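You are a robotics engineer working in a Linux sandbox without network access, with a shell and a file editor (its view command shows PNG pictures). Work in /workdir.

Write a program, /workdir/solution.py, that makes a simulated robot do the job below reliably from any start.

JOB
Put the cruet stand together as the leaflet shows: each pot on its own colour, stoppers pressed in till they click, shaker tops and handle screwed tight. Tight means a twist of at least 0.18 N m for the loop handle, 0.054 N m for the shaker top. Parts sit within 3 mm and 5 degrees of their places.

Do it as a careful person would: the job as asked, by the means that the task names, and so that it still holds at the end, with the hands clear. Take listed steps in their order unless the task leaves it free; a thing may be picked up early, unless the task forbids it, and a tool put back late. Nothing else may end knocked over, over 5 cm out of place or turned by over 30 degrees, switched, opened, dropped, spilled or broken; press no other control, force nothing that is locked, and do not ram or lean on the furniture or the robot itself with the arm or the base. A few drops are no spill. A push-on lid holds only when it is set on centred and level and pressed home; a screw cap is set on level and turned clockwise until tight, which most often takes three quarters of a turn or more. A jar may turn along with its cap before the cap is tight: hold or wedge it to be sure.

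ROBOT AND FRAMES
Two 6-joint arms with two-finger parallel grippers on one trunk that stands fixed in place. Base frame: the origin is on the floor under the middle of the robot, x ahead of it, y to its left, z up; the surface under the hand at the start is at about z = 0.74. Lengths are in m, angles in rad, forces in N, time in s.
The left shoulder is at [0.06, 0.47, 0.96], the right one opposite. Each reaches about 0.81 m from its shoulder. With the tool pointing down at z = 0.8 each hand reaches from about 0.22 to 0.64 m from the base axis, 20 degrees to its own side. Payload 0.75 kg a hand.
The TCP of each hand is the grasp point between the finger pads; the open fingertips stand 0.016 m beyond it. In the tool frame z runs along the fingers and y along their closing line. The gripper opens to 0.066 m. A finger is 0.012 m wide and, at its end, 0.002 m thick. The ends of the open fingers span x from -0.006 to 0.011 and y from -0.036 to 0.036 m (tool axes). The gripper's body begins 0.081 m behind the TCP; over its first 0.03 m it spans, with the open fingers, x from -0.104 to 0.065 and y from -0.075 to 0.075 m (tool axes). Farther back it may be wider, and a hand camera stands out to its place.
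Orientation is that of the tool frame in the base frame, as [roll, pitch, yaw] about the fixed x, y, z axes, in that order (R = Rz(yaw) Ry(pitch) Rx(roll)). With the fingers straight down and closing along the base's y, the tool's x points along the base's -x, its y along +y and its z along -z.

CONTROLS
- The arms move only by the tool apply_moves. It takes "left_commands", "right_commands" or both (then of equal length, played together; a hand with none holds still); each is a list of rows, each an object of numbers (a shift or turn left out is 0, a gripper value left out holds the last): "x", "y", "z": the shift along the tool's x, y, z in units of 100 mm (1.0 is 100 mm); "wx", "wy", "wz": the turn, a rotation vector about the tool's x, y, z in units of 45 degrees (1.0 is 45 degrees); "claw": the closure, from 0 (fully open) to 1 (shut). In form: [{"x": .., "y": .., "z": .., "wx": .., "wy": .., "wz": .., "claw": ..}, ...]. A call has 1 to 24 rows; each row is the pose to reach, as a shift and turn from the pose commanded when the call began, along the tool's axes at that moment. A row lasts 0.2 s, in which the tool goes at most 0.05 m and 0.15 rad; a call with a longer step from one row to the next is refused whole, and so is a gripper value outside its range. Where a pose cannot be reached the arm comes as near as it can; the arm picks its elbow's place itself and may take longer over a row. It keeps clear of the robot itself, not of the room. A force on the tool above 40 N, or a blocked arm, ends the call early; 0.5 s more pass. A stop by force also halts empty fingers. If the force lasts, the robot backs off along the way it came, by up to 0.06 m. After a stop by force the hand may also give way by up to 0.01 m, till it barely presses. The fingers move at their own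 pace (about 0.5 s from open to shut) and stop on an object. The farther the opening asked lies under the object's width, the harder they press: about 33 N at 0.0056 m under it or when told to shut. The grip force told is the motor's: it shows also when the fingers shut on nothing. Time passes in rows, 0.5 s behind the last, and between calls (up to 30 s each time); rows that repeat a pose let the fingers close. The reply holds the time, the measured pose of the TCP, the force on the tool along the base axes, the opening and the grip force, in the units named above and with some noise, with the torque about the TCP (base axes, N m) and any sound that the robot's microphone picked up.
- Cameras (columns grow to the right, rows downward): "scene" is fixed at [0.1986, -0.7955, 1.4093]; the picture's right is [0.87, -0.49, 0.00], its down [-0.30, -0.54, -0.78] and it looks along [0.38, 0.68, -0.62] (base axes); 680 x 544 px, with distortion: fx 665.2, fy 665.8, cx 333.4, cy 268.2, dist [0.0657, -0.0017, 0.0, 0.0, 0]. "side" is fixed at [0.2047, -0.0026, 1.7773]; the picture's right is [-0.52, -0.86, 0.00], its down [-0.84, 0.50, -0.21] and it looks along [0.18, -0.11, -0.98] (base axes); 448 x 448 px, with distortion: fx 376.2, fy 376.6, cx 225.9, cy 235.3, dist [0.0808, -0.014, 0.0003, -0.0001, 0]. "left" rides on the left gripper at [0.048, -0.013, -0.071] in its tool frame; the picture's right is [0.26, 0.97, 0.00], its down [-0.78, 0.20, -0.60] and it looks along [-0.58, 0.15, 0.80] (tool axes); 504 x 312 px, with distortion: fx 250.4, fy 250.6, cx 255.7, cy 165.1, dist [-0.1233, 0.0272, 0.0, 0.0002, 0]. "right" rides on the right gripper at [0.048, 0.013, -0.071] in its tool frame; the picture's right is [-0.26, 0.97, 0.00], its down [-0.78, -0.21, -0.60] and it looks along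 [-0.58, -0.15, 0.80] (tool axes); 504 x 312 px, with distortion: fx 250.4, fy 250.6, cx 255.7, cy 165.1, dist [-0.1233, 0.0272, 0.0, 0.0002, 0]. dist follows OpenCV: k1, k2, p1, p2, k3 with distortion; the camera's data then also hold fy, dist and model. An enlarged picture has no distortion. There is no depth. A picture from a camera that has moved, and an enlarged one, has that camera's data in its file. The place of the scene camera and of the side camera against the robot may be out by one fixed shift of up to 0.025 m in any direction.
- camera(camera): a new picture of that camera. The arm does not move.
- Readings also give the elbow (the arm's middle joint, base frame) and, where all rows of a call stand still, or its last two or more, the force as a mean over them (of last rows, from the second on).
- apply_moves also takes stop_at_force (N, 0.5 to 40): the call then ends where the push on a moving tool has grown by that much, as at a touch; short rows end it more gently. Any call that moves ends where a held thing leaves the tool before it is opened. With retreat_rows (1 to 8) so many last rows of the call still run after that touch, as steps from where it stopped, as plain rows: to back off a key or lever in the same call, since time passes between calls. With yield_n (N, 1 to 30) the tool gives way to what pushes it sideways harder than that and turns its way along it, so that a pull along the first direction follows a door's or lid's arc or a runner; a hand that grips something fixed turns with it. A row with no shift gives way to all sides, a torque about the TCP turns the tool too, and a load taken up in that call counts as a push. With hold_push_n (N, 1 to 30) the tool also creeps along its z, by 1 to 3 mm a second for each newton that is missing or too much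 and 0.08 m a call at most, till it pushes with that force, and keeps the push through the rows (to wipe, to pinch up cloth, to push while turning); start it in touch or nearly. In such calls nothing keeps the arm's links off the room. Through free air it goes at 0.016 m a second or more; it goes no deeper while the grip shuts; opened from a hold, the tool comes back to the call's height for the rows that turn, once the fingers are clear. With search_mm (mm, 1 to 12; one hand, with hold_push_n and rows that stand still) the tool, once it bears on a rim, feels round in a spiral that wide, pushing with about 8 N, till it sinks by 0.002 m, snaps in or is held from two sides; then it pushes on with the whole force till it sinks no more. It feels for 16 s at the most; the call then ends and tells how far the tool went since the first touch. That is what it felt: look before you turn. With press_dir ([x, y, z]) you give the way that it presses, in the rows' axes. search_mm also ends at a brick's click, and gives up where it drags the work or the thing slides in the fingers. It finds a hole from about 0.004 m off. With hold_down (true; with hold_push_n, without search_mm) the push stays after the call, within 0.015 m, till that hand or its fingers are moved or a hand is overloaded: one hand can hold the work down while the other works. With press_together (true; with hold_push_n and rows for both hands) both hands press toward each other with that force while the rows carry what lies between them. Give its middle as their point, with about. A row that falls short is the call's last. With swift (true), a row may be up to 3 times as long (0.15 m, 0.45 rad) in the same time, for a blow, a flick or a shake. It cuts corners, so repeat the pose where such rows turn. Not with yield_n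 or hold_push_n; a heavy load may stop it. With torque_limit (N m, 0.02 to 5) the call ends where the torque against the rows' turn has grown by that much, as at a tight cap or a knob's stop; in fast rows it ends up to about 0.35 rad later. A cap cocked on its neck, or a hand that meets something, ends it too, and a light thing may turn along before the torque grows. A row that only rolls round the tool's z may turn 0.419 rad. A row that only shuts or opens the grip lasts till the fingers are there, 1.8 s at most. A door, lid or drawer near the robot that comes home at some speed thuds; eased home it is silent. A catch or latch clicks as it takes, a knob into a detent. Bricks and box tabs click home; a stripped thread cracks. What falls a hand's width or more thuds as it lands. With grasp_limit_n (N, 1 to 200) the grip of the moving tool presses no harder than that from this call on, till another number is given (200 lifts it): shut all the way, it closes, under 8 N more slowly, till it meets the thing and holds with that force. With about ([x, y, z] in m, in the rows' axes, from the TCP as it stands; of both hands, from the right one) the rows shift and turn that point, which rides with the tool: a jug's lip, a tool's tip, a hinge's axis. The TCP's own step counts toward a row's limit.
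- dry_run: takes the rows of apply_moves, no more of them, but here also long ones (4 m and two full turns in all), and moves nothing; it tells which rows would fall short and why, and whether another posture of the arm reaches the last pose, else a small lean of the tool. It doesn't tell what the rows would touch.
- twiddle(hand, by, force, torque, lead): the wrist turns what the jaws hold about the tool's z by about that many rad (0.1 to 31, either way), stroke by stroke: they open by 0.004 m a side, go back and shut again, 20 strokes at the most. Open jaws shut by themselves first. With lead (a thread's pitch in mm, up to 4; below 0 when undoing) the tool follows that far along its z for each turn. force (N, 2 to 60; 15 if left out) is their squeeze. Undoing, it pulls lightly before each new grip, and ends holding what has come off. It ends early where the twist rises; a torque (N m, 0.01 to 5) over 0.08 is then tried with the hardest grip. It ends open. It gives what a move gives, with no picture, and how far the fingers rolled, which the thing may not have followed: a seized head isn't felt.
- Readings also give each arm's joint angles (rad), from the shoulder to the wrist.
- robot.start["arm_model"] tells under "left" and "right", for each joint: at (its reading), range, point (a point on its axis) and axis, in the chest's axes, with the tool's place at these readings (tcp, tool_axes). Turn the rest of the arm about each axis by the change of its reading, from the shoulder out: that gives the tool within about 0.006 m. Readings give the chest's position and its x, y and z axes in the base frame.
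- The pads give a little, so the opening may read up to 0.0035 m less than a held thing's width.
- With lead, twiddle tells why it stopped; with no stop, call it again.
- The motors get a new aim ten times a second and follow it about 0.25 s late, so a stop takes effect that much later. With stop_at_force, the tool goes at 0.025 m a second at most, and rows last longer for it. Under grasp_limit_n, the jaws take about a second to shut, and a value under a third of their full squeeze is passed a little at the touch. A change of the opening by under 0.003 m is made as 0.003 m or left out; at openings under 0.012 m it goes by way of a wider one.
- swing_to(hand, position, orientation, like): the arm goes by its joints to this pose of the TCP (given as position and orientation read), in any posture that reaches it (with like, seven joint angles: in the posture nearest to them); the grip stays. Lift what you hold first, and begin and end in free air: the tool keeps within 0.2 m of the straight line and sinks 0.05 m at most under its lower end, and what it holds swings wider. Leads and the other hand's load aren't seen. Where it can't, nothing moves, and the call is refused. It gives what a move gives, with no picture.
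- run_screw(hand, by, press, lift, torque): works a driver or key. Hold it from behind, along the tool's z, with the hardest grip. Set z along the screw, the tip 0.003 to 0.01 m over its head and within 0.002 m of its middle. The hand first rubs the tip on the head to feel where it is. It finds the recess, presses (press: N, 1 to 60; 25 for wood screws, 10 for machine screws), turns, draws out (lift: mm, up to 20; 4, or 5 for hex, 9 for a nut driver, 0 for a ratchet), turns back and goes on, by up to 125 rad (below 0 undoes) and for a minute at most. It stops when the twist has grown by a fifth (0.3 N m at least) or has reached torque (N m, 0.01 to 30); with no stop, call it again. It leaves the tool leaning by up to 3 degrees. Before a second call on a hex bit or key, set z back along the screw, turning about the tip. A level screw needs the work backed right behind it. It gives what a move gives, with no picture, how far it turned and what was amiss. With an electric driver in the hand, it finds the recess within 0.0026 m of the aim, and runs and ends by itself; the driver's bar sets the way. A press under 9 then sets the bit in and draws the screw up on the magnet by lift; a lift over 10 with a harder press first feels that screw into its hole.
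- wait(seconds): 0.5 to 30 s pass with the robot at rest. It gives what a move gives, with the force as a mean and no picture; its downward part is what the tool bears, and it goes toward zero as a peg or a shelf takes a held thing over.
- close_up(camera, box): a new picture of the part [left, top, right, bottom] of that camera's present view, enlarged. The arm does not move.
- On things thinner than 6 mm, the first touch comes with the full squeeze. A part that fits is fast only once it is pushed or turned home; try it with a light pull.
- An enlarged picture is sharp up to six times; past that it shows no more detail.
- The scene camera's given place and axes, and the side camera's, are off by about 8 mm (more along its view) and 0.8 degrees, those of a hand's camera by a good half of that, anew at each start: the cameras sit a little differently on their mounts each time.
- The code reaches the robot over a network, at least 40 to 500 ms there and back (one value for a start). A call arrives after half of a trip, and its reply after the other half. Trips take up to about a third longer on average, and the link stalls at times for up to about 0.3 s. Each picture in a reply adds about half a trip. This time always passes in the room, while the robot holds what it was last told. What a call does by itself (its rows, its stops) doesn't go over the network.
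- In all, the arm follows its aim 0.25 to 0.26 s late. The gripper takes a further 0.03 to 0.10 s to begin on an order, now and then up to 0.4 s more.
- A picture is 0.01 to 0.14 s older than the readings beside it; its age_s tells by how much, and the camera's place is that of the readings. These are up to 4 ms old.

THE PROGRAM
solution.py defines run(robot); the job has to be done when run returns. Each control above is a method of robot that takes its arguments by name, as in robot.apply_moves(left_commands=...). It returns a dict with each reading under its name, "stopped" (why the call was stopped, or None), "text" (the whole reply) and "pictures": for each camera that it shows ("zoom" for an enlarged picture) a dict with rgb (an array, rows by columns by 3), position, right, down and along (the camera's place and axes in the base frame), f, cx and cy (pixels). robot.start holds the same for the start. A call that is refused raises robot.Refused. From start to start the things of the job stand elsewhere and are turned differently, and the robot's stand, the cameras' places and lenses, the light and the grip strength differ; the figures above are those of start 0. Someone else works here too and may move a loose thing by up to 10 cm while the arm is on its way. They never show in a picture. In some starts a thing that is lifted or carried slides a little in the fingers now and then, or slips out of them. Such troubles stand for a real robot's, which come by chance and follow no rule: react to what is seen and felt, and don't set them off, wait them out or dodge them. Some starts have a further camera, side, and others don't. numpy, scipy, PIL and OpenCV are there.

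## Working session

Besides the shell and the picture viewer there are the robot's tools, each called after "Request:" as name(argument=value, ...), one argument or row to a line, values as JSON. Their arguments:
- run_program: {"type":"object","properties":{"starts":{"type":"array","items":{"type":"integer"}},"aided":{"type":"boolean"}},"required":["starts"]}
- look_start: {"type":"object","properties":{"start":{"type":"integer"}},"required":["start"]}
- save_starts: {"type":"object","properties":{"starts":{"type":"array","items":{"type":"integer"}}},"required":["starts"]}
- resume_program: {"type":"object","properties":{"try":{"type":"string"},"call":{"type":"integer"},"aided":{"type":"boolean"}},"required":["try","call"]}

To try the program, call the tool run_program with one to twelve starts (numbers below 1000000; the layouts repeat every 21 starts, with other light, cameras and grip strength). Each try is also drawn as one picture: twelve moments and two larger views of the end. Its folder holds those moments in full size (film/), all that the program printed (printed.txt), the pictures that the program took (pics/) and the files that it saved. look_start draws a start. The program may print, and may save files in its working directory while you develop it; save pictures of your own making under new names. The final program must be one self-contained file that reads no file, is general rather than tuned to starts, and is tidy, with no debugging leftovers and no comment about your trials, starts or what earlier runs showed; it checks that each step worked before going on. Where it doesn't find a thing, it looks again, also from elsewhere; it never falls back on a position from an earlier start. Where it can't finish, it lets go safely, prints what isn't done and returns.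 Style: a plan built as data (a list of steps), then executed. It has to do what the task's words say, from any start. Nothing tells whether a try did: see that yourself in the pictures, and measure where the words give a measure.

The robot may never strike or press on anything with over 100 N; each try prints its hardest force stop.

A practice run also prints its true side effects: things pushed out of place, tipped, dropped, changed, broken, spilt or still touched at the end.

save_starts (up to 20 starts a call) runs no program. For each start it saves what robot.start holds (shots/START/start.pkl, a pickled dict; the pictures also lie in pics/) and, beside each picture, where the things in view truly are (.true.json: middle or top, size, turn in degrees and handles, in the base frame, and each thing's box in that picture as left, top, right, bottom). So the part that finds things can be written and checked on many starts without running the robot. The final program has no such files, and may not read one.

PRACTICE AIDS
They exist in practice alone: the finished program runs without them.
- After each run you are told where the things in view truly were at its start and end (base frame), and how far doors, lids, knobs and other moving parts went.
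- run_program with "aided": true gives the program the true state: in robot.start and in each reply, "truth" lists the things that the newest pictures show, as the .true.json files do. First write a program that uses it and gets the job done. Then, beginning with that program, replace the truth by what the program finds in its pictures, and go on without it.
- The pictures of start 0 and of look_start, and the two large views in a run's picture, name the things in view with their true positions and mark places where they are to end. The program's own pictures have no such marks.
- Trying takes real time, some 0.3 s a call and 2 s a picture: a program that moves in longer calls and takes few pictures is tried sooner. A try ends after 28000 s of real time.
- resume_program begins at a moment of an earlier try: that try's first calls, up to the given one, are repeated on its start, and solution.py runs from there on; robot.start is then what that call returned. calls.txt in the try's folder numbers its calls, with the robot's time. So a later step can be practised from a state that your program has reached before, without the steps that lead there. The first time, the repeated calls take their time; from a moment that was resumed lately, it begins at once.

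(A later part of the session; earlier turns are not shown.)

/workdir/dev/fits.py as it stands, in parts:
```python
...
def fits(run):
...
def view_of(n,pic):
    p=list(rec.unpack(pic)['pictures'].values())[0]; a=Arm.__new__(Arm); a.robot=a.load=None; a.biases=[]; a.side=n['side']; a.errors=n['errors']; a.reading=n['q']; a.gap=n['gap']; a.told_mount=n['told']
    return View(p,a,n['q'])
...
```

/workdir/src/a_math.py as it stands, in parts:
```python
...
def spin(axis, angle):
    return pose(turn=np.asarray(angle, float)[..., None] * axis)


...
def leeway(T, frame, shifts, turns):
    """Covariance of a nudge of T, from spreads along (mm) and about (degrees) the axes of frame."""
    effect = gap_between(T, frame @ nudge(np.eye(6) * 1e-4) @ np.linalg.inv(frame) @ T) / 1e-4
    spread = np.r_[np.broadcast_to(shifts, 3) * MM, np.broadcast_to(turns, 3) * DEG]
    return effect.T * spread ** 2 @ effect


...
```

```bash
cd /workdir && awk -F'[][ ]' '$2<=273' runs/031_start143/log.txt | grep -n -i "gallery" | cut -c1-200; cat src/c_shape.py; cat dev/fits.py
```

```text
9:[104 160]   found gallery 0.47 [552.54 185.54 750.24] 0
50:[183 334] review gallery 0.55/0.8
74:[241 424] == fit gallery
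75:[241 424] plan gallery direct 3.1 pick 0.2 put 0.1
77:[247 440] measure gallery sup 0.54 share 0.82  [-1.19 -0.79 -0.27] [0.04 0.06 0.09]
79:[254 447] take gallery left miss [ 0.91 -0.31 -0.13] gap 21.0 of 37 at [1.32 1.44 9.3 ] tilt 40 q [-20.  47.  86. -61.  34. -81.] [-3.2  1.9  3.6]
80:[259 461] in_hand gallery sup 0.55 share 0.58 [ 0.85 -0.7   0.33] [ 0.08  0.41 -0.1 ]
90:[273 477] measure gallery sup 0.53 share 0.78  [0.5  0.3  0.32] [ 0.05  0.53 -0.77]
91:[273 477] sits gallery [0.44 0.36 0.32] 0.5
92:[273 477] == align gallery
from b_arm import *


# -------------------------------------------------------------------- shapes

def thinned(rows, count):
    """About count of the rows, evenly spread but with no regular stride."""
    return rows[np.arange(len(rows)) * 0.618034 % 1 * len(rows) < count]


class Shape:
    """Turned pieces, each a profile of (radius, height) in mm that runs from the foot outward and up.

    A piece is (profile, frame, creases): creases lists the corners that show as a line."""

    def __init__(self, *pieces, lines=(), solids=(), step=1.6):
        self.shiny, self.round, self.flat = False, len(pieces) == 1, len(pieces) > 2
        rows, cones = [], []
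        for profile, frame, creases in pieces:
            profile = np.array(profile, float)
            run = np.diff(profile, axis=0)
            normal = unit(run[:, ::-1] * (1, -1))
            closed = np.allclose(profile[0], profile[-1])
            for i, ((r, z), (dr, dz)) in enumerate(zip(profile, run)):
                cones.append(np.r_[frame[:3, 3], frame[:3, 2], np.array([r, z, dr, dz]) * MM])
                convex = run[i - 1, 0] * dz - run[i - 1, 1] * dr > 0
                if r > 0 and (i or closed) and (convex or i in creases):
                    a = np.linspace(0, 2 * np.pi, int(2 * np.pi * r / step) + 6, endpoint=False)
                    rows.append(self.edge(frame, a, (r, z), None, normal[i - 1], normal[i], 0, i in creases))
                if normal[i, 0] > 0.05:
                    count = int(round(np.hypot(dr, dz) / step))
                    for t in (np.arange(count) + 0.5) / max(count, 1):
                        rows.append(self.edge(frame, np.arange(48) * np.pi / 24, profile[i] + t * run[i],
                                              unit(run[i]), normal[i], normal[i], np.pi / 48, False))
        for a, b in np.array(lines, float).reshape(-1, 2, 3):
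            points = np.linspace(a, b, int(np.linalg.norm(b - a) / step) + 2)[1:-1] * MM
            rows.append(np.hstack([points, np.tile(np.r_[unit(b - a), EZ, EZ, 2], (len(points), 1))]))
        rows = np.vstack(rows)
        self.points, self.tangents, self.faces = rows[:, :3], rows[:, 3:6], rows[:, 6:12].reshape(-1, 2, 3)
        self.crease, self.ruled = rows[:, 12] > 0, rows[:, 12] > 1
        self.levels = (self.faces * self.points[:, None]).sum(2)
        self.cones = np.array(cones)
        self.middle = EZ * (self.points[:, 2].min() + self.points[:, 2].max()) / 2
        self.radius = np.linalg.norm(self.points - self.middle, axis=1).max()
        walls = self.cones[self.cones[:, 9] > 1.1 * MM]
        self.solids = np.vstack([walls, np.reshape(solids, (-1, 10))])
        self.skin = self.points[np.unique(np.round(self.points / (self.radius / 6)), axis=0, return_index=True)[1]]
        inward = np.where(self.ruled[:, None], self.middle - self.points, -self.faces.sum(1))
        self.core = thinned(self.points + min(4 * MM, self.radius / 5) * unit(inward), 24)

    @staticmethod
    def edge(frame, a, at, along, before, after, half, crease):
        def swept(v, angle):
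            return np.stack([v[0] * np.cos(angle), v[0] * np.sin(angle), v[1] + 0 * angle], 1) @ frame[:3, :3].T
        tangent = swept((1, 0), a + np.pi / 2) if along is None else swept(along, a)
        return np.hstack([swept(at, a) * MM + frame[:3, 3], tangent, swept(before, a - half),
                          swept(after, a + half), np.full((len(a), 1), crease)])

    def outline(self, eye, up):
        """Points and tangents of the edges that show from eye, in the shape's own frame."""
        facing = self.faces @ eye - self.levels
        front = facing > 0
        marked = (front[:, 0] != front[:, 1]) | (self.crease & front.any(1))
        if self.shiny:
            # Where polished metal mirrors the table it hardly shows; what shows is the part that mirrors the room.
            bright = front & (2 * facing * (self.faces @ up) > ((eye - self.points) @ up)[:, None])
            marked = (bright[:, 0] != bright[:, 1]) | self.ruled
        pick = thinned(np.flatnonzero(marked), 600)
        pick = pick[~self.hides(eye, self.points[pick] + 0.15 * MM * unit(self.faces[pick].sum(1)))]
        return self.points[pick], self.tangents[pick]

    def rests(self):
        """The poses in which the shape can stay put on the table, with its middle over the origin."""
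        if self.flat:
            return [np.eye(4)]
        section = (self.points - self.middle)[:, ::2]
        hull, poses = section[ConvexHull(section).vertices], []
        for a, b in zip(hull, np.roll(hull, 1, 0)):
            along = unit(b - a)
            down = unit(a - (a @ along) * along)
            if down[0] > -1e-3 and a @ along < -2 * MM and b @ along > 2 * MM:
                poses.append(pose((0, 0, a @ down), EY * np.arctan2(down[0], -down[1])) @ pose(-self.middle))
        return sorted(poses, key=lean)

    def leaning(self, angle):
        """The shape tipped by this angle, with its middle over the origin and its lowest point on the table."""
        T = spin(EY, angle) @ pose(-self.middle)
        return raised(T, -carry(T, self.points)[:, 2].min())

    def polished(self):
        twin = copy.copy(self)
        twin.shiny = True
        return twin

    def hides(self, eye, points):
        length = np.linalg.norm(points - eye, axis=1)[:, None]
        ray = (points - eye) / length
        start, axis = eye - self.cones[:, :3], self.cones[:, 3:6]
        r0, z0, dr, dz = self.cones[:, 6:].T
        height, climb = (start * axis).sum(1), ray @ axis.T
        u0, u1 = r0 * dz + dr * (height - z0), dr * climb
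        rr, rd, dd = (start ** 2).sum(1) - height ** 2, ray @ start.T - height * climb, 1 - climb ** 2
        a, b, c = dz ** 2 * dd - u1 ** 2, dz ** 2 * rd - u0 * u1, dz ** 2 * rr - u0 ** 2
        flat = np.abs(dz) < 1e-9
        square = np.where(flat, 0, b * b - a * c)
        hit = np.zeros(len(points), bool)
        for sign in (1, -1):
            t = (sign * np.sqrt(np.abs(square)) - b) / np.where(np.abs(a) < 1e-20, 1e-20, a)
            r, z = np.sqrt(np.abs(rr + 2 * t * rd + t * t * dd)) - r0, height + t * climb - z0
            share = (r * dr + z * dz) / (dr * dr + dz * dz)
            hit |= ((square >= 0) & (t > 0) & (t < length - 0.5 * MM) & (np.abs(share - 0.5) <= 0.5)
                    & (np.abs(r * dz - z * dr) < 1e-8)).any(1)
        return hit


def piece(profile, creases=(), at=(0, 0, 0), turn=(0, 0, 0)):
    return profile, pose(np.array(at) * MM, turn), creases


def rod(start, end, radius):
    way = np.subtract(end, start)
    return np.r_[np.array(start) * MM, unit(way), radius * MM, 0, 0, np.linalg.norm(way) * MM]


def around(index, radius=56.0):
    return radius * np.cos(index * np.pi / 3), radius * np.sin(index * np.pi / 3), 0


def finger_skin():
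    """Points round a finger, in the tool frame and counted from its pad."""
    sections = np.array([(-75, -27, 36, 9, 35), (-57, -27, 39, 8, 32), (-48, -25, 30, 8, 29), (-34, -20, 24.5, 6, 22),
                         (-8, -10.5, 15, 4, 11), (16, -4, 7.5, 1.5, 2.5)])
    points = []
    for z in np.r_[-75:-8:9, -8:17:4]:
        back, front, inner, outer = (np.interp(z, sections[:, 0], column) for column in sections.T[1:])
        across = np.interp((0, 0.1, 0.3, 0.55, 0.8, 0.98, 1), (0, 1), (back, front))
        points += [(x, y, z) for x, y in zip(across, np.r_[inner, outer * np.array([0.7, 1, 1, 1, 0.75]), 1.5])]
    return np.array(points) * MM


FINGER_SKIN = finger_skin()
# The finger as the camera sees it: two convex pieces between three rings of corners.
FINGER_RINGS = np.array([[(-5, 0, 16), (-3, 2.5, 16), (8, 2.5, 16), (7, 0, 16)],
                         [(-12, 2, -14), (-8, 12, -14), (14, 17, -14), (16, 1, -14)],
                         [(-25, 6, -52), (-20, 29, -52), (24, 34, -52), (28, 8, -52)]]) * MM
FINGER_FACES = [ConvexHull(np.vstack(FINGER_RINGS[k:k + 2])).equations for k in range(2)]
WELLS = ('brown', 'green', 'white', 'yellow', 'black', 'red')
WELL_RADIUS = (22.2, 22.2, 19.2, 19.2, 19.2, 22.2)
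LOOP_HEIGHT = 117
BOARD = np.array([(99.8, 25.8, 9.5), (-99.8, 25.8, 9.5), (-99.8, -25.8, 9.5), (99.8, -25.8, 9.5)])
# Place along the board, radius and height of the rest's peg and of its sockets.
KNOBS = ((-76.2, 3.8, 29.5), (-24, 10.9, 22), (26, 10.9, 22), (76, 10.9, 22))
TUBE = np.stack([21 + 4 * np.cos(np.arange(21) * np.pi / 10), 4 * np.sin(np.arange(21) * np.pi / 10)], 1).round(9)
SHAPES = {
    'base': Shape(piece([(0, 0), (85.45, 0), (85.45, 11), (84.45, 12), (0, 12)]),
                  piece([(4, 12), (4, 73), (3, 74), (0, 74)]),
                  *[piece([(r + 1.4, 16), (r + 0.1, 14), (0, 14)], (1,), around(i)) for i, r in enumerate(WELL_RADIUS)],
                  step=2.5),
    'gallery': Shape(piece([(0, 0), (10.5, 0), (10.5, 19.2), (9.7, 20), (5.4, 20), (4.6, 19.2), (4.6, 2)], (5,)),
                     *[piece([(r + 0.3, 0), (r + 2.65, 0), (r + 2.65, 7.3), (r + 2.45, 7.5), (r + 0.9, 7.5),
                              (r + 0.3, 6.9), (r + 0.3, 0)], (), around(i)) for i, r in enumerate(WELL_RADIUS)],
                     lines=[carry(spin(EZ, i * np.pi / 3), np.array([(10, y, 7), (53 - r, y, 7)]))
                            for i, r in enumerate(WELL_RADIUS) for y in (-2.8, 2.8)],
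                     solids=[rod((0, 0, 3.5), np.add(around(i, 36), (0, 0, 3.5)), 3.5) for i in range(6)], step=2.5),
    'collar': Shape(piece([(4.6, 1.3), (5.9, 0), (9.15, 0), (10, 0.85), (10, 29.15), (9.15, 30), (5.9, 30), (4.6, 28.7),
                           (4.6, 1.3)], (0, 3, 4, 7)), step=1.2),
    'cruet': Shape(piece([(0, 0), (20.3, 0), (21.1, 0.8), (21.1, 69), (10.95, 91.6), (10.95, 107.4), (10.35, 108),
                          (8, 108), (7.1, 107.1), (7.1, 80)], (8,))),
    'shaker': Shape(piece([(0, 0), (16.9, 0), (18.1, 1.2), (18.1, 51.8), (17.2, 52.6), (14.3, 52.6), (14.3, 60),
                           (13.3, 61), (11.4, 61), (11.1, 60.7), (11.1, 30)], (9,))),
    'crock': Shape(piece([(0, 0), (17.1, 0), (18.1, 1), (18.1, 51.7), (17.8, 52), (15.5, 52), (14.75, 51.25),
                          (14.75, 4)], (6,))),
    'liner': Shape(piece([(0, 0), (12.85, 0), (14.1, 1.25), (14.1, 42), (18, 42), (18, 50.6), (17.6, 51), (12.15, 51),
                          (11, 49.85), (11, 4)], (8,))),
    'lid': Shape(piece([(0, 0), (10.2, 0), (10.2, 6.4), (18.1, 6.4), (18.1, 8.9), (5.3, 11), (7.1, 14.3), (7.1, 23.4),
                        (3.9, 27), (0, 27)], (8,)), step=1.2),
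    'top': Shape(piece([(0, 0), (18.05, 0), (18.05, 10.15), (15.6, 16.4), (10.1, 20), (0, 20)], (3, 4)), step=1.2),
    'stopper': Shape(piece([(0, 0), (4.9, 0), (6.35, 1.45), (6.35, 11.1), (9.75, 11.1), (10.45, 11.8), (10.45, 14.1),
                            (9.75, 14.8), (7.1, 14.8), (10, 20.1), (10, 30.1), (6.2, 35), (0, 35)], (11,)), step=1),
    'handle': Shape(piece([(0, 0), (12, 0), (12.2, 0.2), (12.2, 4.8), (12, 5), (8.5, 5), (6.55, 96), (0, 96)]),
                    piece(TUBE, (), (0, 0, LOOP_HEIGHT), EY * np.pi / 2),
                    solids=[rod((-4, 0, LOOP_HEIGHT), (4, 0, LOOP_HEIGHT), 22)]),
    'rest': Shape(*[piece([(r, 9.5), (r, h), (7, h), (7, 9.5)], (1, 2), (x, 0, 0)) for x, r, h in KNOBS[1:]],
                  *[piece([(r, 9.5), (r, h), (0, h)], (), (x, 0, 0)) for x, r, h in KNOBS[:1]],
                  lines=np.stack([BOARD, np.roll(BOARD, 1, 0)], 1), step=2.5,
                  solids=[rod((-100, y, 5), (100, y, 5), 5.5) for y in np.linspace(-21.5, 21.5, 6)]),
}
"""fits.py run sel... : montage of logged fits; sel = name part, or call range a:b"""
from dv import *; from f_bench import KIT
KINDS={n:k for n,k,c in KIT}
def fits(run):
    L=rec.read(run); out=[]; pics={}; n=0
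    for l in L:
        if l[0]=='note':
            if l[1]['tag']=='fit': out.append(l[1])
        elif l[0]!='start' and 'refused' not in l[2]:
            n+=1
            if l[2].get('pictures') and l[0] in('close_up','camera'): pics[n]=l[2]
    n0=0
    if out and out[0]['pic'] not in pics:
        import glob; n0=int(open(glob.glob(f'/workdir/runs/{run}/log.txt')[0]).read().split('RESUME ')[1].split()[0])
    return [(f,pics[f['pic']-n0]) for f in out]
def view_of(n,pic):
    p=list(rec.unpack(pic)['pictures'].values())[0]; a=Arm.__new__(Arm); a.robot=a.load=None; a.biases=[]; a.side=n['side']; a.errors=n['errors']; a.reading=n['q']; a.gap=n['gap']; a.told_mount=n['told']
    return View(p,a,n['q'])
def select(F,sel):
    idx=[]
    for s in sel:
        if s[0].isdigit():
            a,b=(s.split(':')*2)[:2]; idx+=[i for i,(n,p) in enumerate(F) if int(a)<=n['pic']<=int(b)]
        else: idx+=[i for i,(n,p) in enumerate(F) if s in n['name']]
    return idx
if __name__=='__main__':
    ims=[];lab=[]; F=None
    for arg in sys.argv[1:]:
        if re:=__import__('re').match(r'\d{3}_',arg): run=arg; F=fits(run); continue
        for i in select(F,[arg]):
            n,pic=F[i]; v=view_of(n,pic); sh=SHAPES[KINDS[n['name']]]; sh=sh.polished() if n.get('shiny') else sh
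            ims.append(draw(v,[(sh,n['pose'])],1,[(SHAPES[k],T) for k,T in n['others']])); lab.append('%s %d %s'%(run[9:],n['pic'],n['name']))
    ims=ims[:16]; mont(ims,2 if len(ims)<5 else 3 if len(ims)<10 else 4,'tmp/m.png',lab,scale=1 if len(ims)<10 else .78)
```

```bash
cd /workdir && cat src/d_view.py
```

```text
from c_shape import *


# -------------------------------------------------------------------- vision

class View:
    """A hand camera's picture, with the joint readings and finger gap it was taken at."""

    def __init__(self, picture, arm, reading=None):
        self.arm, self.gap = arm, arm.gap + 1.5 * MM * bool(arm.load)
        self.rgb = picture['rgb']
        self.number = getattr(arm.robot, 'n', 0)  # dev
        self.size = np.array(self.rgb.shape[1::-1])
        self.focal = np.array([picture['f'], picture.get('fy', picture['f'])])
        self.centre = np.array([picture['cx'], picture['cy']])
        self.bend = np.array(picture.get('dist', (0, 0))[:2])
        told = camera_frame(picture) @ np.linalg.inv(arm.told_mount)
        self.reading = refine(SHOULDER[arm.side], arm.reading, told) if reading is None else reading
        self.refresh()

    def refresh(self):
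        self.tool = self.arm.place(self.reading + self.arm.offset)
        self.frame = self.tool @ self.arm.mount
        self.eye = self.frame[:3, 3]
        self.veil = self.finger_depths()
        return self

    def finger_depths(self):
        """For each 4 x 4 block of pixels, how far off the finger is that shows there; infinite where none does."""
        flat = straight = (np.dstack(np.meshgrid(*(np.arange(2, n + 3, 4) for n in self.size))) - self.centre) / self.focal
        for _ in range(4):
            r2 = (straight ** 2).sum(-1, keepdims=True)
            straight = flat / (1 + self.bend[0] * r2 + self.bend[1] * r2 ** 2)
        mount, depths = self.arm.mount, np.full(flat.shape[:2], np.inf)
        rays = unit(np.dstack([straight, np.ones(depths.shape)])).reshape(-1, 3) @ mount[:3, :3].T
        for mirror in ((1, 1, 1), (1, -1, 1)):
            for faces in FINGER_FACES:
                ahead = 0.3 * MM - faces @ np.append((mount[:3, 3] - self.arm.pads) * mirror - self.gap / 2 * EY, 1)
                pace = (faces[:, :3] * mirror / ahead[:, None]).astype(np.float32) @ rays.T.astype(np.float32)
                enter, leave = pace[ahead < 0].min(0, initial=9e9), pace[ahead > 0].max(0, initial=0)
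                depths = np.minimum(depths, np.where(enter > leave, 1 / np.maximum(enter, 1e-9), np.inf).reshape(depths.shape))
        return ndimage.minimum_filter(depths, 3)

    def project(self, points):
        q = (points - self.eye) @ self.frame[:3, :3]
        flat = q[..., :2] / np.maximum(q[..., 2:], 0.2 * np.abs(q[..., :2]).sum(-1, keepdims=True) + 1e-6)
        r2 = np.minimum((flat ** 2).sum(-1, keepdims=True), 2)
        return flat * (1 + self.bend[0] * r2 + self.bend[1] * r2 ** 2) * self.focal + self.centre

    def pixel(self, point):
        """The length that a pixel spans at this point."""
        return max((point - self.eye) @ self.frame[:3, 2], 0.02) / self.focal[0]

    def clear(self, uv, border=3, depth=np.inf):
        """Which pixels lie in the picture, with no finger nearer than depth."""
        cell = np.clip(uv, 0, self.size - 1).astype(int) // 4
        inside = ((uv >= border) & (uv < self.size - 1 - border)).all(-1)
        return inside & (self.veil[cell[..., 1], cell[..., 0]] >= depth)

    def shows(self, points):
        return self.clear(self.project(points), depth=np.linalg.norm(points - self.eye, axis=-1))

    @functools.lru_cache(40)
    def tones(self, shiny):
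        """The picture with colour stressed over brightness; for polished metal, hardly anything but colour."""
        if shiny:
            mix = np.array([(-260, 350, -90), (-50, -50, 100), (3, 3, 3)], np.float32)
            return cv2.transform(np.log(cv2.GaussianBlur(self.rgb.astype(np.float32), (0, 0), 0.6) + 20), mix)
        return cv2.transform(self.rgb.astype(np.float32), 2 * np.eye(3) - 1.4 / 3)

    def tints(self):
        """A blurred picture of red over green, blue over green, and brightness, as logarithms."""
        soft = np.log(cv2.GaussianBlur(self.rgb.astype(np.float32), (0, 0), self.focal[0] / 160) + 12)
        red, green, blue = cv2.split(soft)
        return np.dstack([red - green, blue - green, green - np.median(green[::4, ::4][np.isinf(self.veil[:len(green[::4]), :len(green[0, ::4])])])])

    def merit(self, points):
        """How well the points are seen: best from near by and from above, and not at all behind a finger."""
        rays = points - self.eye
        return self.clear(self.project(points), 5) * (rays[..., 2] / (rays ** 2).sum(-1)) ** 2 * self.focal[0] / 5e3

    def unhidden(self, points, others):
        free = np.ones(len(points), bool)
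        for shape, T in others:
            rays, middle = unit(points - self.eye), carry(T, shape.middle[None])[0] - self.eye
            near = np.flatnonzero(free & (middle @ middle - (rays @ middle) ** 2 < shape.radius ** 2))
            if len(near):
                back = np.linalg.inv(T)
                free[near] = ~shape.hides(carry(back, self.eye[None])[0], carry(back, points[near]))
        return free

    def outline(self, shape, T, others=()):
        points, tangents = shape.outline((self.eye - T[:3, 3]) @ T[:3, :3], T[2, :3])
        free = self.unhidden(carry(T, points), others)
        return points[free], tangents[free]

    def trace(self, T, points, tangents):
        """Pixels and edge normals of an outline."""
        uv = self.project(carry(T, points))
        return uv, unit(self.project(carry(T, points + 0.1 * MM * tangents)) - uv)[:, ::-1] * (1, -1)

    def motion(self, T, points):
        """How the points' pixels move with the six freedoms of T."""
        moved = carry(T @ nudge(np.eye(6) * 1e-5), points)
        return np.moveaxis(self.project(moved) - self.project(carry(T, points)), 0, -1) / 1e-5


def sample(image, uv):
    return cv2.remap(image, uv.astype(np.float32), None, cv2.INTER_LINEAR, borderMode=cv2.BORDER_REPLICATE)


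def edge_field(image):
    """Each pixel's edge direction as a doubled angle, of length near 1 on a clear edge."""
    smooth = cv2.GaussianBlur(image.astype(np.float32), (0, 0), 0.8)
    gx, gy = cv2.Sobel(smooth, -1, 1, 0, scale=1 / 8), cv2.Sobel(smooth, -1, 0, 1, scale=1 / 8)
    xx, yy, xy = (cv2.transform(a * b, np.ones((1, 3))) for a, b in ((gx, gx), (gy, gy), (gx, gy)))
    return np.dstack([xx - yy, 2 * xy]) / (xx + yy + 40)[..., None]


def slide(view, shape, poses, doubt, reach, others=()):
    """Shift each pose's outline over the picture by up to reach; returns (score, pose), best first."""
    nearest, traces = np.linalg.norm(carry(poses[0], shape.skin) - view.eye, axis=1).min(), []
    for T in poses:
        points, tangents = view.outline(shape, T, others)
        use = view.shows(carry(T, points)) if nearest < 0.11 else np.ones(len(points), bool)
        if use.sum() >= 12:
            traces.append((T, points[use].mean(0), len(points), *view.trace(T, points[use], tangents[use])))
    if not traces:
        return []
    pixel = view.pixel(carry(traces[0][0], traces[0][1][None])[0])
    scale = min(1, pixel / max(0.5 * MM, min(shape.radius, nearest / 2) / 60))
    shift, every = int(reach / pixel * scale) + 1, np.vstack([trace[3] for trace in traces])
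    low, high = np.clip([every.min(0), every.max(0)], -0.3 * view.size, 1.3 * view.size)
    size = ((high - low) * scale).astype(int) + 2
    grid = np.dstack(np.meshgrid(*(np.arange(-shift, n + shift) / scale for n in size))) + low
    patch = sample(cv2.GaussianBlur(view.tones(shape.shiny), (0, 0), 0.45 / scale), grid)
    clear = view.clear(grid, depth=nearest).astype(np.float32)
    field = cv2.GaussianBlur(edge_field(patch) * clear[..., None], (0, 0), 0.8)
    found = []
    for T, anchor, whole, uv, normal in traces:
        col, row = np.clip(np.round((uv - low) * scale).astype(int), 0, size - 1).T
        stencil, angle = np.zeros((*size[::-1], 3), np.float32), 2 * heading(normal)
        np.add.at(stencil, (row, col), np.stack([np.cos(angle), np.sin(angle), 1 + 0 * angle], 1))
        shown = cv2.matchTemplate(clear, stencil[..., 2].copy(), cv2.TM_CCORR)
        score = cv2.matchTemplate(field, stencil[..., :2].copy(), cv2.TM_CCORR) / (0.7 * shown + 0.3 * whole)
        _, best, _, where = cv2.minMaxLoc(score)
        point, lever = carry(T, anchor[None]), T[:3, :3] @ np.hstack([np.eye(3), np.cross(np.eye(3), anchor).T])
        J = (view.project(point + 1e-5 * np.eye(3)) - view.project(point)).T / 1e-5
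        play = lever @ doubt @ lever.T
        lift = play @ J.T @ np.linalg.inv(J @ play @ J.T + 1e-3 * np.eye(2))
        want = view.project(point)[0] + (np.array(where) - shift) / scale
        for _ in range(3):
            T = pose(lift @ (want - view.project(carry(T, anchor[None]))[0])) @ T
        found.append((best, T))
    return sorted(found, key=lambda entry: -entry[0])


def nearest_edges(image, uv, normal, reach, blur):
    """Distance along each normal to the most likely edge, and how clear that edge is (0 to 1)."""
    pace = blur / 2
    t = np.arange(-int(reach / pace) - 6, int(reach / pace) + 7) * pace
    tangent = normal[:, ::-1] * (1, -1)
    across = uv[:, None] + normal[:, None] * t[:, None]
    left, middle, right = (sample(image, across + tangent[:, None] * k * blur) for k in (-1.5, 0, 1.5))
    slope = ndimage.gaussian_filter1d((left + middle + right) / 3, 1.6, axis=1, order=1) * 2
    askew = np.linalg.norm(ndimage.gaussian_filter1d(right - left, 1.6, axis=1), axis=2) / 3
    strength = np.linalg.norm(slope, axis=2)
    inner = strength[:, 1:-1]
    peak = (inner > strength[:, :-2]) & (inner >= strength[:, 2:]) & (np.abs(t[1:-1]) <= reach)
    clarity = inner ** 2 / (inner ** 2 + 2 * askew[:, 1:-1] ** 2 + 12)
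    merit = peak * clarity * inner ** 0.4 * np.exp(-(t[1:-1] / reach) ** 2)
    rows, best = np.arange(len(uv)), merit.argmax(1)
    a, b, c = (strength[rows, best + k] for k in range(3))
    offset = t[best + 1] + pace * np.clip(0.5 * (a - c) / np.minimum(a - 2 * b + c, -1e-6), -0.5, 0.5)
    return offset, (peak * clarity)[rows, best]


class Fit:
    """A shape's pose drawn onto the edges of a picture, held near a prior with the given covariance."""

    def __init__(self, view, shape, T, doubt, others=(), prior=None, reach=2.5 * MM):
        prior, image, firmness = T if prior is None else prior, view.tones(shape.shiny), np.linalg.inv(doubt)
        pixel = view.pixel(carry(T, shape.middle[None])[0])
        blur, finest = max(1, 0.22 * MM / pixel), max(2.2, 0.55 * MM / pixel)
        self.view, self.pose, self.support, self.share, self.length = view, T, 0, 0, 0
        self.weight, self.pull = np.zeros((6, 6)), np.zeros(6)
        for turn, span in enumerate(np.geomspace(max(reach / pixel, finest), finest, 6)):
            if turn % 3 == 0:
                points, tangents = view.outline(shape, T)
                free = view.unhidden(carry(T, points), others)
            uv, normal = view.trace(T, points, tangents)
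            use = free & view.shows(carry(T, points))
            if use.sum() < 12:
                return
            offset, clarity = nearest_edges(image, uv[use], normal[use], span, blur)
            J = np.einsum('nij,ni->nj', view.motion(T, points[use]), normal[use])
            noise = (span / 3) ** 2 * max(1, use.sum() / 40)
            change, drift = np.zeros(6), gap_between(prior, T)
            for _ in range(4):
                weight = clarity / (1 + ((offset - J @ change) / (0.45 * span)) ** 2) ** 2 / noise
                normal_matrix, pull = J.T * weight @ J, J.T * weight @ offset
                change = np.linalg.solve(normal_matrix + firmness, pull - firmness @ drift)
            T = T @ nudge(change)
        self.pose, self.weight, self.pull = T, normal_matrix, pull - normal_matrix @ change
        self.share, self.length = use.mean(), use.sum()
        self.support = np.mean(clarity * np.exp(-((offset - J @ change) / (0.7 * finest)) ** 2))
        self.detail = points[use], uv[use], normal[use], offset - J @ change, weight * noise, J


def triangulate(views, shape, T, doubt, others, reaches=(4 * MM, 2 * MM)):
    """The pose that suits several pictures at once, and how well their edges support it."""
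    prior = T
    for reach in reaches:
        firmness = np.linalg.inv(doubt)
        pull = firmness @ gap_between(T, prior)
        for fit in [Fit(view, shape, T, doubt, others, prior, reach) for view in views]:
            soften = np.linalg.inv(np.eye(6) + fit.weight * np.repeat([0.6 * MM, 0.4 * DEG], 3) ** 2)
            firmness = firmness + soften @ fit.weight
            pull = pull + soften @ (fit.weight @ gap_between(T, fit.pose) + fit.pull)
        T = T @ nudge(np.linalg.solve(firmness, pull))
    checks = [Fit(view, shape, T, np.diag(np.repeat([0.5 * MM, 0.3 * DEG], 3) ** 2), others, None, MM) for view in views]
    shown = sum(fit.share for fit in checks)
    return T, sum(fit.support * fit.share for fit in checks) / (shown + 0.2)


TINTS = {'green': (-0.32, -0.36, -0.25), 'brown': (0.31, -0.22, -0.6), 'red': (0.8, -0.1, -0.75),
         'yellow': (0.2, -0.78, -0.15), 'blue': (-0.13, 0.44, -0.9), 'white': (0.02, -0.05, 0.1),
         'black': (0.01, -0.05, -0.9), 'metal': (0.01, -0.06, 0), 'wood': (0.28, -0.42, -0.1)}


def tinted(views, points, colour):
    """How well the pictures agree (0 to 1) that these points lie in something of this colour."""
    usual = np.array(TINTS[colour])
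    firmness = np.linalg.inv(np.diag([0.07, 0.08, 0.3]) ** 2 + np.outer(usual, usual) * 0.3 ** 2)
    total, weight = 0, 0.02
    for view in views:
        off = sample(view.tints, view.project(points).reshape(1, -1, 2)).reshape(points.shape) - usual
        merit = view.merit(points)
        total, weight = total + merit * np.exp(-(off @ firmness * off).sum(-1) / 8), weight + merit
    return total / weight


class Atlas:
    """Pictures laid together onto level planes, where the edges that truly lie at that height add up."""

    def __init__(self, views, cell=2 * MM):
        self.views, self.cell, self.layers = views, cell, {}
        coarse = [np.arange(low, high, 8 * cell) for low, high in ((0.17, 0.84), (-0.66, 0.72))]
        self.grid = np.stack(np.meshgrid(*coarse, TABLE, indexing='ij'), -1)[:, :, 0]
        self.corner = self.grid[0, 0] - (3.5 * cell, 3.5 * cell, 0)

    def layer(self, height):
        if height not in self.layers:
            total = np.zeros((8 * self.grid.shape[0], 8 * self.grid.shape[1], 3), np.float32)
            for view in self.views:
                points = self.grid + height * EZ
                merit = view.merit(points).astype(np.float32)
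                if merit.max() > 0.03:
                    part = ndimage.find_objects(ndimage.binary_dilation(merit > 0.03).astype(int))[0]
                    uv, merit = (cv2.resize(a[part], None, fx=8, fy=8) for a in (view.project(points), merit))
                    blur = 0.4 * self.cell / view.pixel(points[part].mean((0, 1)))
                    field = edge_field(sample(cv2.GaussianBlur(view.tones(False), (0, 0), blur), uv))
                    weight = (merit * view.clear(uv, 4))[..., None]
                    total[tuple(slice(8 * s.start, 8 * s.stop) for s in part)] += np.dstack([field * weight, weight])
            self.layers[height] = cv2.GaussianBlur(total[..., :2] / (total[..., 2:] + 0.15), (0, 0), 0.7)
        return self.layers[height]

    def peaks(self, shape, poses, count):
        """Shift each pose over the table; returns the best scores and poses, one for each place."""
        size, best, which = int(shape.radius / self.cell) + 2, -1, 0
        for index, T in enumerate(poses):
            points, tangents = shape.outline((10 * EZ - T[:3, 3]) @ T[:3, :3], T[2, :3])
            points, angle = carry(T, points), -2 * heading(tangents @ T[:3, :3].T)
            cells, score = np.round(points[:, :2] / self.cell).astype(int) + size, 0
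            steps = np.round(4 * np.log(points[:, 2].clip(6 * MM) + 0.012))
            for step in np.unique(steps):
                own, stencil = steps == step, np.zeros((2 * size + 1, 2 * size + 1, 2), np.float32)
                np.add.at(stencil, tuple(cells[own].T), np.stack([np.cos(angle[own]), np.sin(angle[own])], 1))
                if own.mean() > 0.08:
                    field = self.layer(round(points[own, 2].mean() / 0.004) * 0.004)
                    field = cv2.copyMakeBorder(field, *[size] * 4, cv2.BORDER_CONSTANT)
                    score = score + cv2.matchTemplate(field, stencil, cv2.TM_CCORR) / len(points)
            best, which = np.maximum(best, score), np.where(score > best, index, which)
        cells = np.argwhere(best == cv2.dilate(best, np.ones((9, 9))))
        cells = cells[np.argsort(-best[tuple(cells.T)])[:count]]
        shifts = self.corner + np.pad(cells * self.cell, ((0, 0), (0, 1)))
        return best[tuple(cells.T)], pose(shifts) @ np.array(poses)[which[tuple(cells.T)]]


# --------------------------------------------------------------- calibration

class Spot:
    """Where a thing lies, for as long as it is not moved."""

    def __init__(self, T, spread):
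        self.pose, self.prior, self.spread = T, T, np.array(spread, float)
        self.doubt = np.diag(self.spread ** 2)


class Rig:
    """Joint offsets, camera mounts and all spots, solved together from every fit so far."""

    def __init__(self, arms):
        self.arms, self.sights = arms, []
        # Errors that turn the hand leave the TCP nearly in place, so some of them go together.
        ties = np.eye(15)
        ties[0, 3], ties[6, [1, 2, 4]], ties[7, 3], ties[8, [1, 2]] = 0.315, (-0.18, -0.35, -0.2), 0.04, -0.26
        spread = np.r_[np.array([0.15, 0.3, 0.4, 3.5, 2.5, 3.5]) * DEG, np.array([1.3, 1.7, 1.4, 4, 4, 7]) * MM,
                       [0.35 * DEG] * 3]
        self.prior = np.kron(np.eye(2), ties.T / spread ** 2 @ ties)
        self.doubt = np.linalg.inv(self.prior)

    def add(self, spot, fit):
        view = fit.view
        floor = np.repeat([0.15 * MM + 0.0006 * np.linalg.norm(fit.pose[:3, 3] - view.eye), 0.15 * DEG], 3)
        soften = np.linalg.inv(np.eye(6) + fit.weight * floor ** 2)
        weight = soften @ fit.weight
        shift = np.linalg.solve(fit.weight + np.diag(np.repeat([0.02, 0.3], 3) ** -2.), fit.pull)
        self.sights.append((spot, view.arm.side, view.reading, np.linalg.inv(view.frame) @ fit.pose, weight, shift))

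    def solve(self, rounds=2):
        spots = list({id(sight[0]): sight[0] for sight in self.sights}.values())
        index = np.array([spots.index(sight[0]) for sight in self.sights])
        sides, readings, seen, weights, shifts = (np.array([sight[k] for sight in self.sights]) for k in range(1, 6))
        poses, priors = np.array([s.pose for s in spots]), np.array([s.prior for s in spots])
        firmness = np.array([s.spread for s in spots]) ** -2.
        for _ in range(rounds):
            J, miss = np.zeros((len(index), 6, 30)), np.zeros((len(index), 6))
            for k, arm in enumerate(self.arms):
                own = np.flatnonzero(sides == arm.side)
                if len(own):
                    tool, axes, points = forward(arm.shoulder, readings[own] + arm.offset)
                    camera, T = tool @ arm.mount, poses[index[own]]
                    lens = np.swapaxes(camera[:, :3, :3], 1, 2)
                    turn = np.concatenate([axes, 0 * lens, 0 * lens, lens], 1)
                    pivot = np.concatenate([points, np.repeat(camera[:, None, :3, 3], 9, 1)], 1)
                    move = np.cross(turn, T[:, None, :3, 3] - pivot)
                    move[:, 6:9], move[:, 9:12] = np.eye(3), lens
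                    twist = np.concatenate([move @ T[:, :3, :3], turn @ T[:, :3, :3]], 2)
                    J[own, :, 15 * k:15 * k + 15] = -np.swapaxes(twist, 1, 2)
                    miss[own] = gap_between(camera @ seen[own], T) - shifts[own]
            errors, drift = np.concatenate([arm.errors for arm in self.arms]), gap_between(priors, poses)
            trust = np.ones(len(index))
            for _ in range(5):
                W = weights * trust[:, None, None]
                WJ, Wm = W @ J, np.einsum('nij,nj->ni', W, miss)
                own, link, pull = firmness[:, :, None] * np.eye(6), np.zeros((len(spots), 6, 30)), firmness * drift
                for total, terms in ((own, W), (link, WJ), (pull, Wm)):
                    np.add.at(total, index, terms)
                own = np.linalg.inv(own)
                through = (own @ link).reshape(-1, 30)
                self.doubt = np.linalg.inv(J.reshape(-1, 30).T @ WJ.reshape(-1, 30) + self.prior
                                           - link.reshape(-1, 30).T @ through)
                change = -self.doubt @ (J.reshape(-1, 30).T @ Wm.ravel() + self.prior @ errors
                                        - through.T @ pull.ravel())
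                moves = -np.einsum('nij,nj->ni', own, pull + link @ change)
                left = miss + J @ change + moves[index]
                self.misfit = np.einsum('ni,nij,nj->n', left, weights, left)
                trust = 1 / (1 + self.misfit / 10)
            poses = poses @ nudge(moves)
            for arm, part in zip(self.arms, change.reshape(2, -1)):
                arm.errors += part
        for spot, T, doubt in zip(spots, poses, own):
            spot.pose, spot.doubt = T, doubt
```

```bash
cd /workdir && for r in runs/03[01]_*/ runs/028_*/; do echo -n "$r: "; grep -E "(measure|in_hand|found) gallery" $r/log.txt | head -8 | sed -E 's/.*(found gallery|sup) ([0-9.]+).*/\2/' | tr '\n' ' '; echo; done; OMP_NUM_THREADS=1 python3 dev/fits.py 031_start143 241:292
```

```text
runs/030_start105/: 0.56 0.10 0.62 0.59 0.66 0.61 0.61 0.72 
runs/030_start107/: 0.52 0.51 0.63 0.66 0.69 0.70 0.64 0.72 
runs/030_start112/: 0.59 0.68 0.67 0.66 0.66 0.66 0.66 0.65 
runs/030_start117/: 0.52 0.67 0.66 0.66 0.69 0.74 0.74 0.60 
runs/030_start119/: 0.52 0.60 0.51 0.20 0.41 0.55 0.58 0.63 
runs/030_start123/: 0.56 0.58 0.64 0.39 0.64 0.66 0.72 0.79 
runs/031_start124/: 0.56 0.51 0.60 0.62 0.65 0.67 0.74 0.65 
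runs/031_start130/: 0.56 0.60 0.65 0.67 0.62 0.63 0.59 0.68 
runs/031_start136/: 0.52 0.66 0.68 0.69 0.65 0.66 0.68 0.69 
runs/031_start141/: 0.54 0.60 0.34 0.66 0.64 0.65 0.61 0.59 
runs/031_start142/: 0.58 0.63 0.64 0.65 0.73 0.78 0.70 0.59 
runs/031_start143/: 0.47 0.54 0.55 0.53 0.56 0.56 0.55 0.61 
runs/028_start47/: 0.59 0.55 0.63 0.62 0.62 0.71 0.64 0.72 
runs/028_start50/: 0.56 0.60 0.64 0.65 0.66 0.70 0.66 0.63 
runs/028_start51/: 0.60 0.58 0.61 0.65 0.70 0.68 0.70 0.68 
runs/028_start55/: 0.57 0.60 0.64 0.63 0.65 0.67 0.59 0.63 
runs/028_start69/: 0.57 0.62 0.71 0.69 0.68 0.65 0.70 0.68 
runs/028_start83/: 0.53 0.63 0.64 0.58 0.61 0.67 0.64 0.65 
```

View /workdir/tmp/m.png

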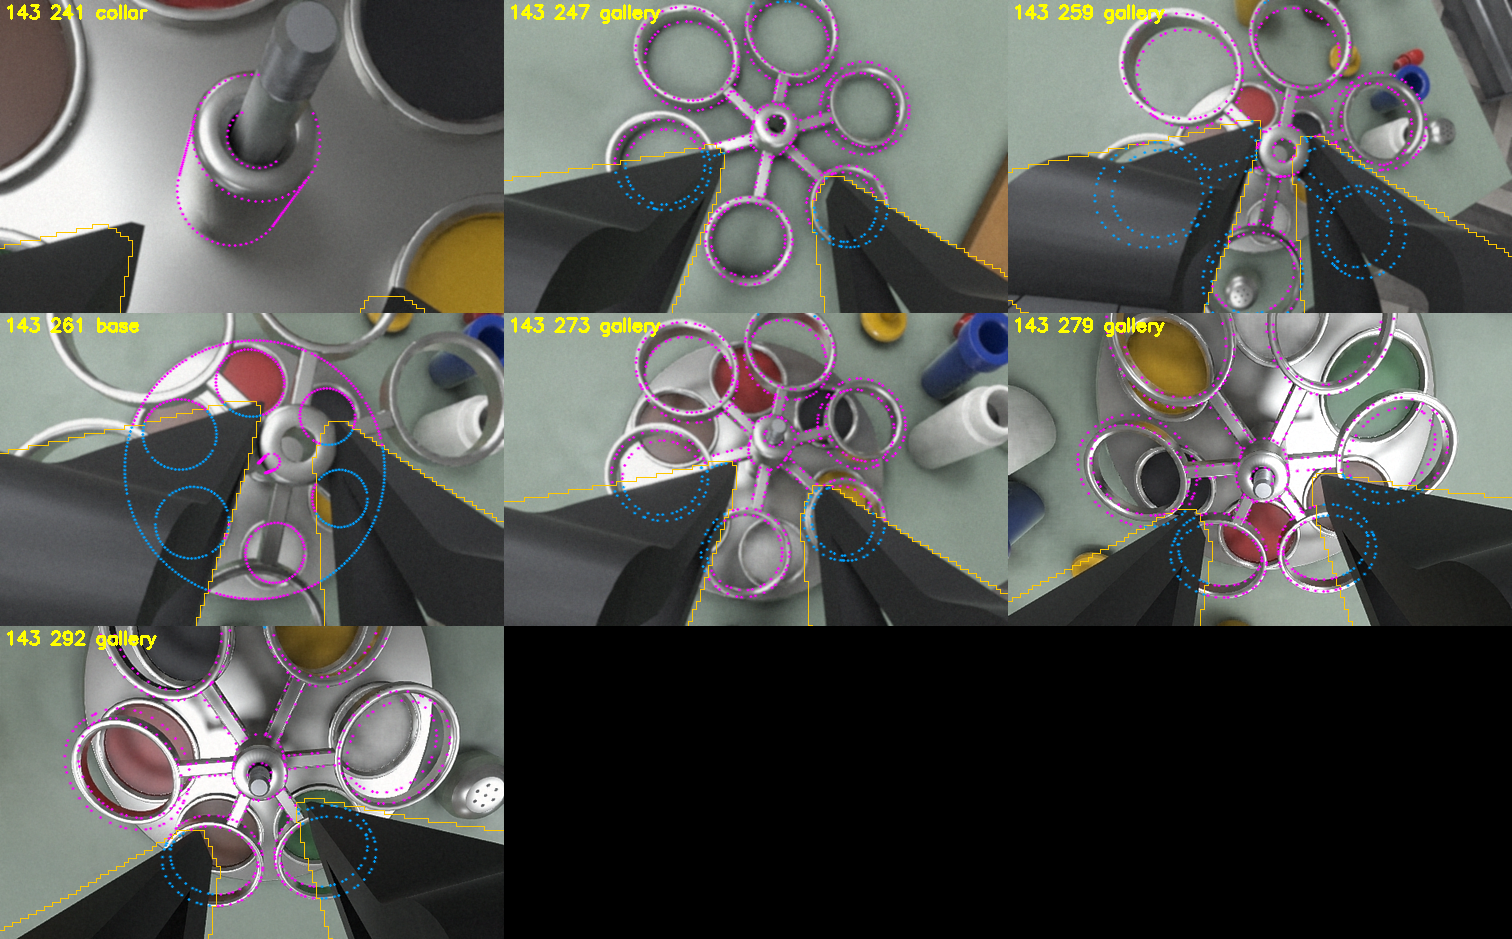

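```bash
cd /workdir && cat > tmp/t40.py <<'EOF'
import sys; sys.path[:0]=['/workdir/dev','/workdir/src']
from fits import *
import glob,os
np.set_printoptions(precision=2,suppress=True,linewidth=200)
for d in sys.argv[1:]:
    run=os.path.basename(d.rstrip('/'))
    if not os.path.exists(d+'/rec.pkl'): continue
    try: F=fits(run)
    except Exception as e: print(run,e); continue
    out=[]
    for n,pic in F:
        if n['name']=='gallery' and n.get('how') in('measure','in_hand') and n.get('share',0)>.5:
            v=view_of(n,pic); sh=SHAPES['gallery']; oth=[(SHAPES[k],T) for k,T in n['others']]
            s=[]
            for T in n['pose']@spin(EZ,AZIMUTHS[::6]):
                f=Fit(v,sh,T,leeway(T,T,1,1),oth,reach=1*MM); s.append(f.support)
            s=np.array(s); out.append('%s%d:%.2f/%+.2f'%(n['how'][0],n['pic'],s[0],s[0]-s[1:].max()))
    print(run[:3],run[9:],*out[:7],flush=True)
EOF
export OMP_NUM_THREADS=1; (python3 tmp/t40.py runs/031_* > tmp/o1.txt 2>&1 & python3 tmp/t40.py runs/030_* runs/028_* runs/027_* runs/026_* > tmp/o2.txt 2>&1; wait); cat tmp/o1.txt tmp/o2.txt
```

```text
031 124 m277:0.52/+0.04 i286:0.59/+0.07 m301:0.63/+0.07 m317:0.64/+0.08 m330:0.67/+0.08 m380:0.49/+0.03
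031 130 m244:0.60/+0.06 i257:0.67/+0.08 m271:0.67/+0.07 m370:0.64/+0.02
031 136 m195:0.65/+0.03 i208:0.67/+0.08 m234:0.69/+0.07 m240:0.66/+0.07 m253:0.66/+0.07 m257:0.69/+0.06 m269:0.69/+0.07
031 141 m177:0.60/+0.03 i188:0.34/+0.01 m204:0.66/+0.08 m210:0.64/+0.05 m225:0.65/+0.05 m455:0.53/+0.03
031 142 m240:0.63/+0.06 i250:0.65/+0.08 m287:0.65/+0.07
031 143 m247:0.55/-0.04 i259:0.53/-0.08 m273:0.52/-0.11 m279:0.57/-0.09 m292:0.56/-0.15
030 107 m195:0.53/+0.08 i206:0.63/+0.13 m242:0.66/+0.12 m248:0.69/+0.07 m261:0.70/+0.07 m339:0.57/+0.05
030 112 m216:0.68/+0.07 i226:0.67/+0.08 m242:0.66/+0.06 m247:0.65/+0.05 m262:0.65/+0.06 m266:0.67/+0.07 m280:0.65/+0.07
030 117 m228:0.67/+0.05 i241:0.66/+0.11 i258:0.66/+0.11 m275:0.68/+0.06 m504:0.56/+0.06 m532:0.62/+0.02
030 123 m177:0.62/+0.04 i188:0.65/+0.08 i206:0.40/+0.02 m226:0.63/+0.07 m232:0.63/+0.03 m246:0.72/+0.07 m503:0.57/+0.05
028 55 m246:0.60/+0.06 i259:0.64/+0.10 i275:0.63/+0.09 m296:0.64/+0.04
028 69 m214:0.63/+0.04 m260:0.68/+0.04
027 51
026 43 m248:0.61/+0.03 i258:0.64/+0.04 m276:0.62/+0.05 m281:0.65/+0.08 m297:0.69/+0.06 m312:0.55/+0.06 m570:0.55/+0.01
026 48
026 62 m264:0.67/+0.04 m309:0.66/+0.05 m315:0.64/+0.07 m330:0.63/+0.07 m430:0.48/+0.02
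026 66
```

```bash
cd /workdir && cat tmp/txt.py; awk -F'[][ ]' '$2>=325 && $2<=336' runs/031_start142/log.txt | cut -c1-200; sed -n 333,341p runs/031_start143/calls.txt | cut -c1-200;  sed -n 330,336p runs/031_start142/calls.txt | cut -c1-200
```

```text
import sys; sys.path[:0]=['/workdir/src','/workdir/dev']
import rec
i=0
for name,k,r in rec.read(sys.argv[1]):
    if name in('note','start') or 'refused' in r: continue
    i+=1
    if int(sys.argv[2])<=i<=int(sys.argv[3]):
        rows=k.get('left_commands') or k.get('right_commands') or []
        print(i,name,len(rows),'|',' '.join(l for l in r['text'].split('\n') if not l.startswith(('left_','right_','chest','clock')))[:400])
[325 463] measure vinegar cruet sup 0.79 share 0.76  [-0.59 -0.71  0.9 ] [-0.03  0.04  0.34]
[327 464] review liner 0.72/1.0
[333 470] take vinegar cruet right miss [-0.36 -0.78 -0.67] gap 20.2 of 38 at [0.65 1.34 9.19] tilt 60 q [ 46.  44.  86. -85.  46. -61.] [-2.  -3.   1.7]
[335 476] TROUBLE Trouble('the right arm was held up on its way') 
333 565.6 s apply_moves
334 568.4 s apply_moves
335 569.5 s wait
336 569.7 s close_up
337 571.5 s apply_moves
338 572.7 s wait
339 572.9 s close_up
340 575.1 s apply_moves
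341 576.0 s apply_moves
330 467.2 s apply_moves
331 468.2 s apply_moves
332 468.9 s apply_moves
333 469.9 s apply_moves
334 471.1 s apply_moves
335 475.5 s apply_moves
336 476.3 s apply_moves
```

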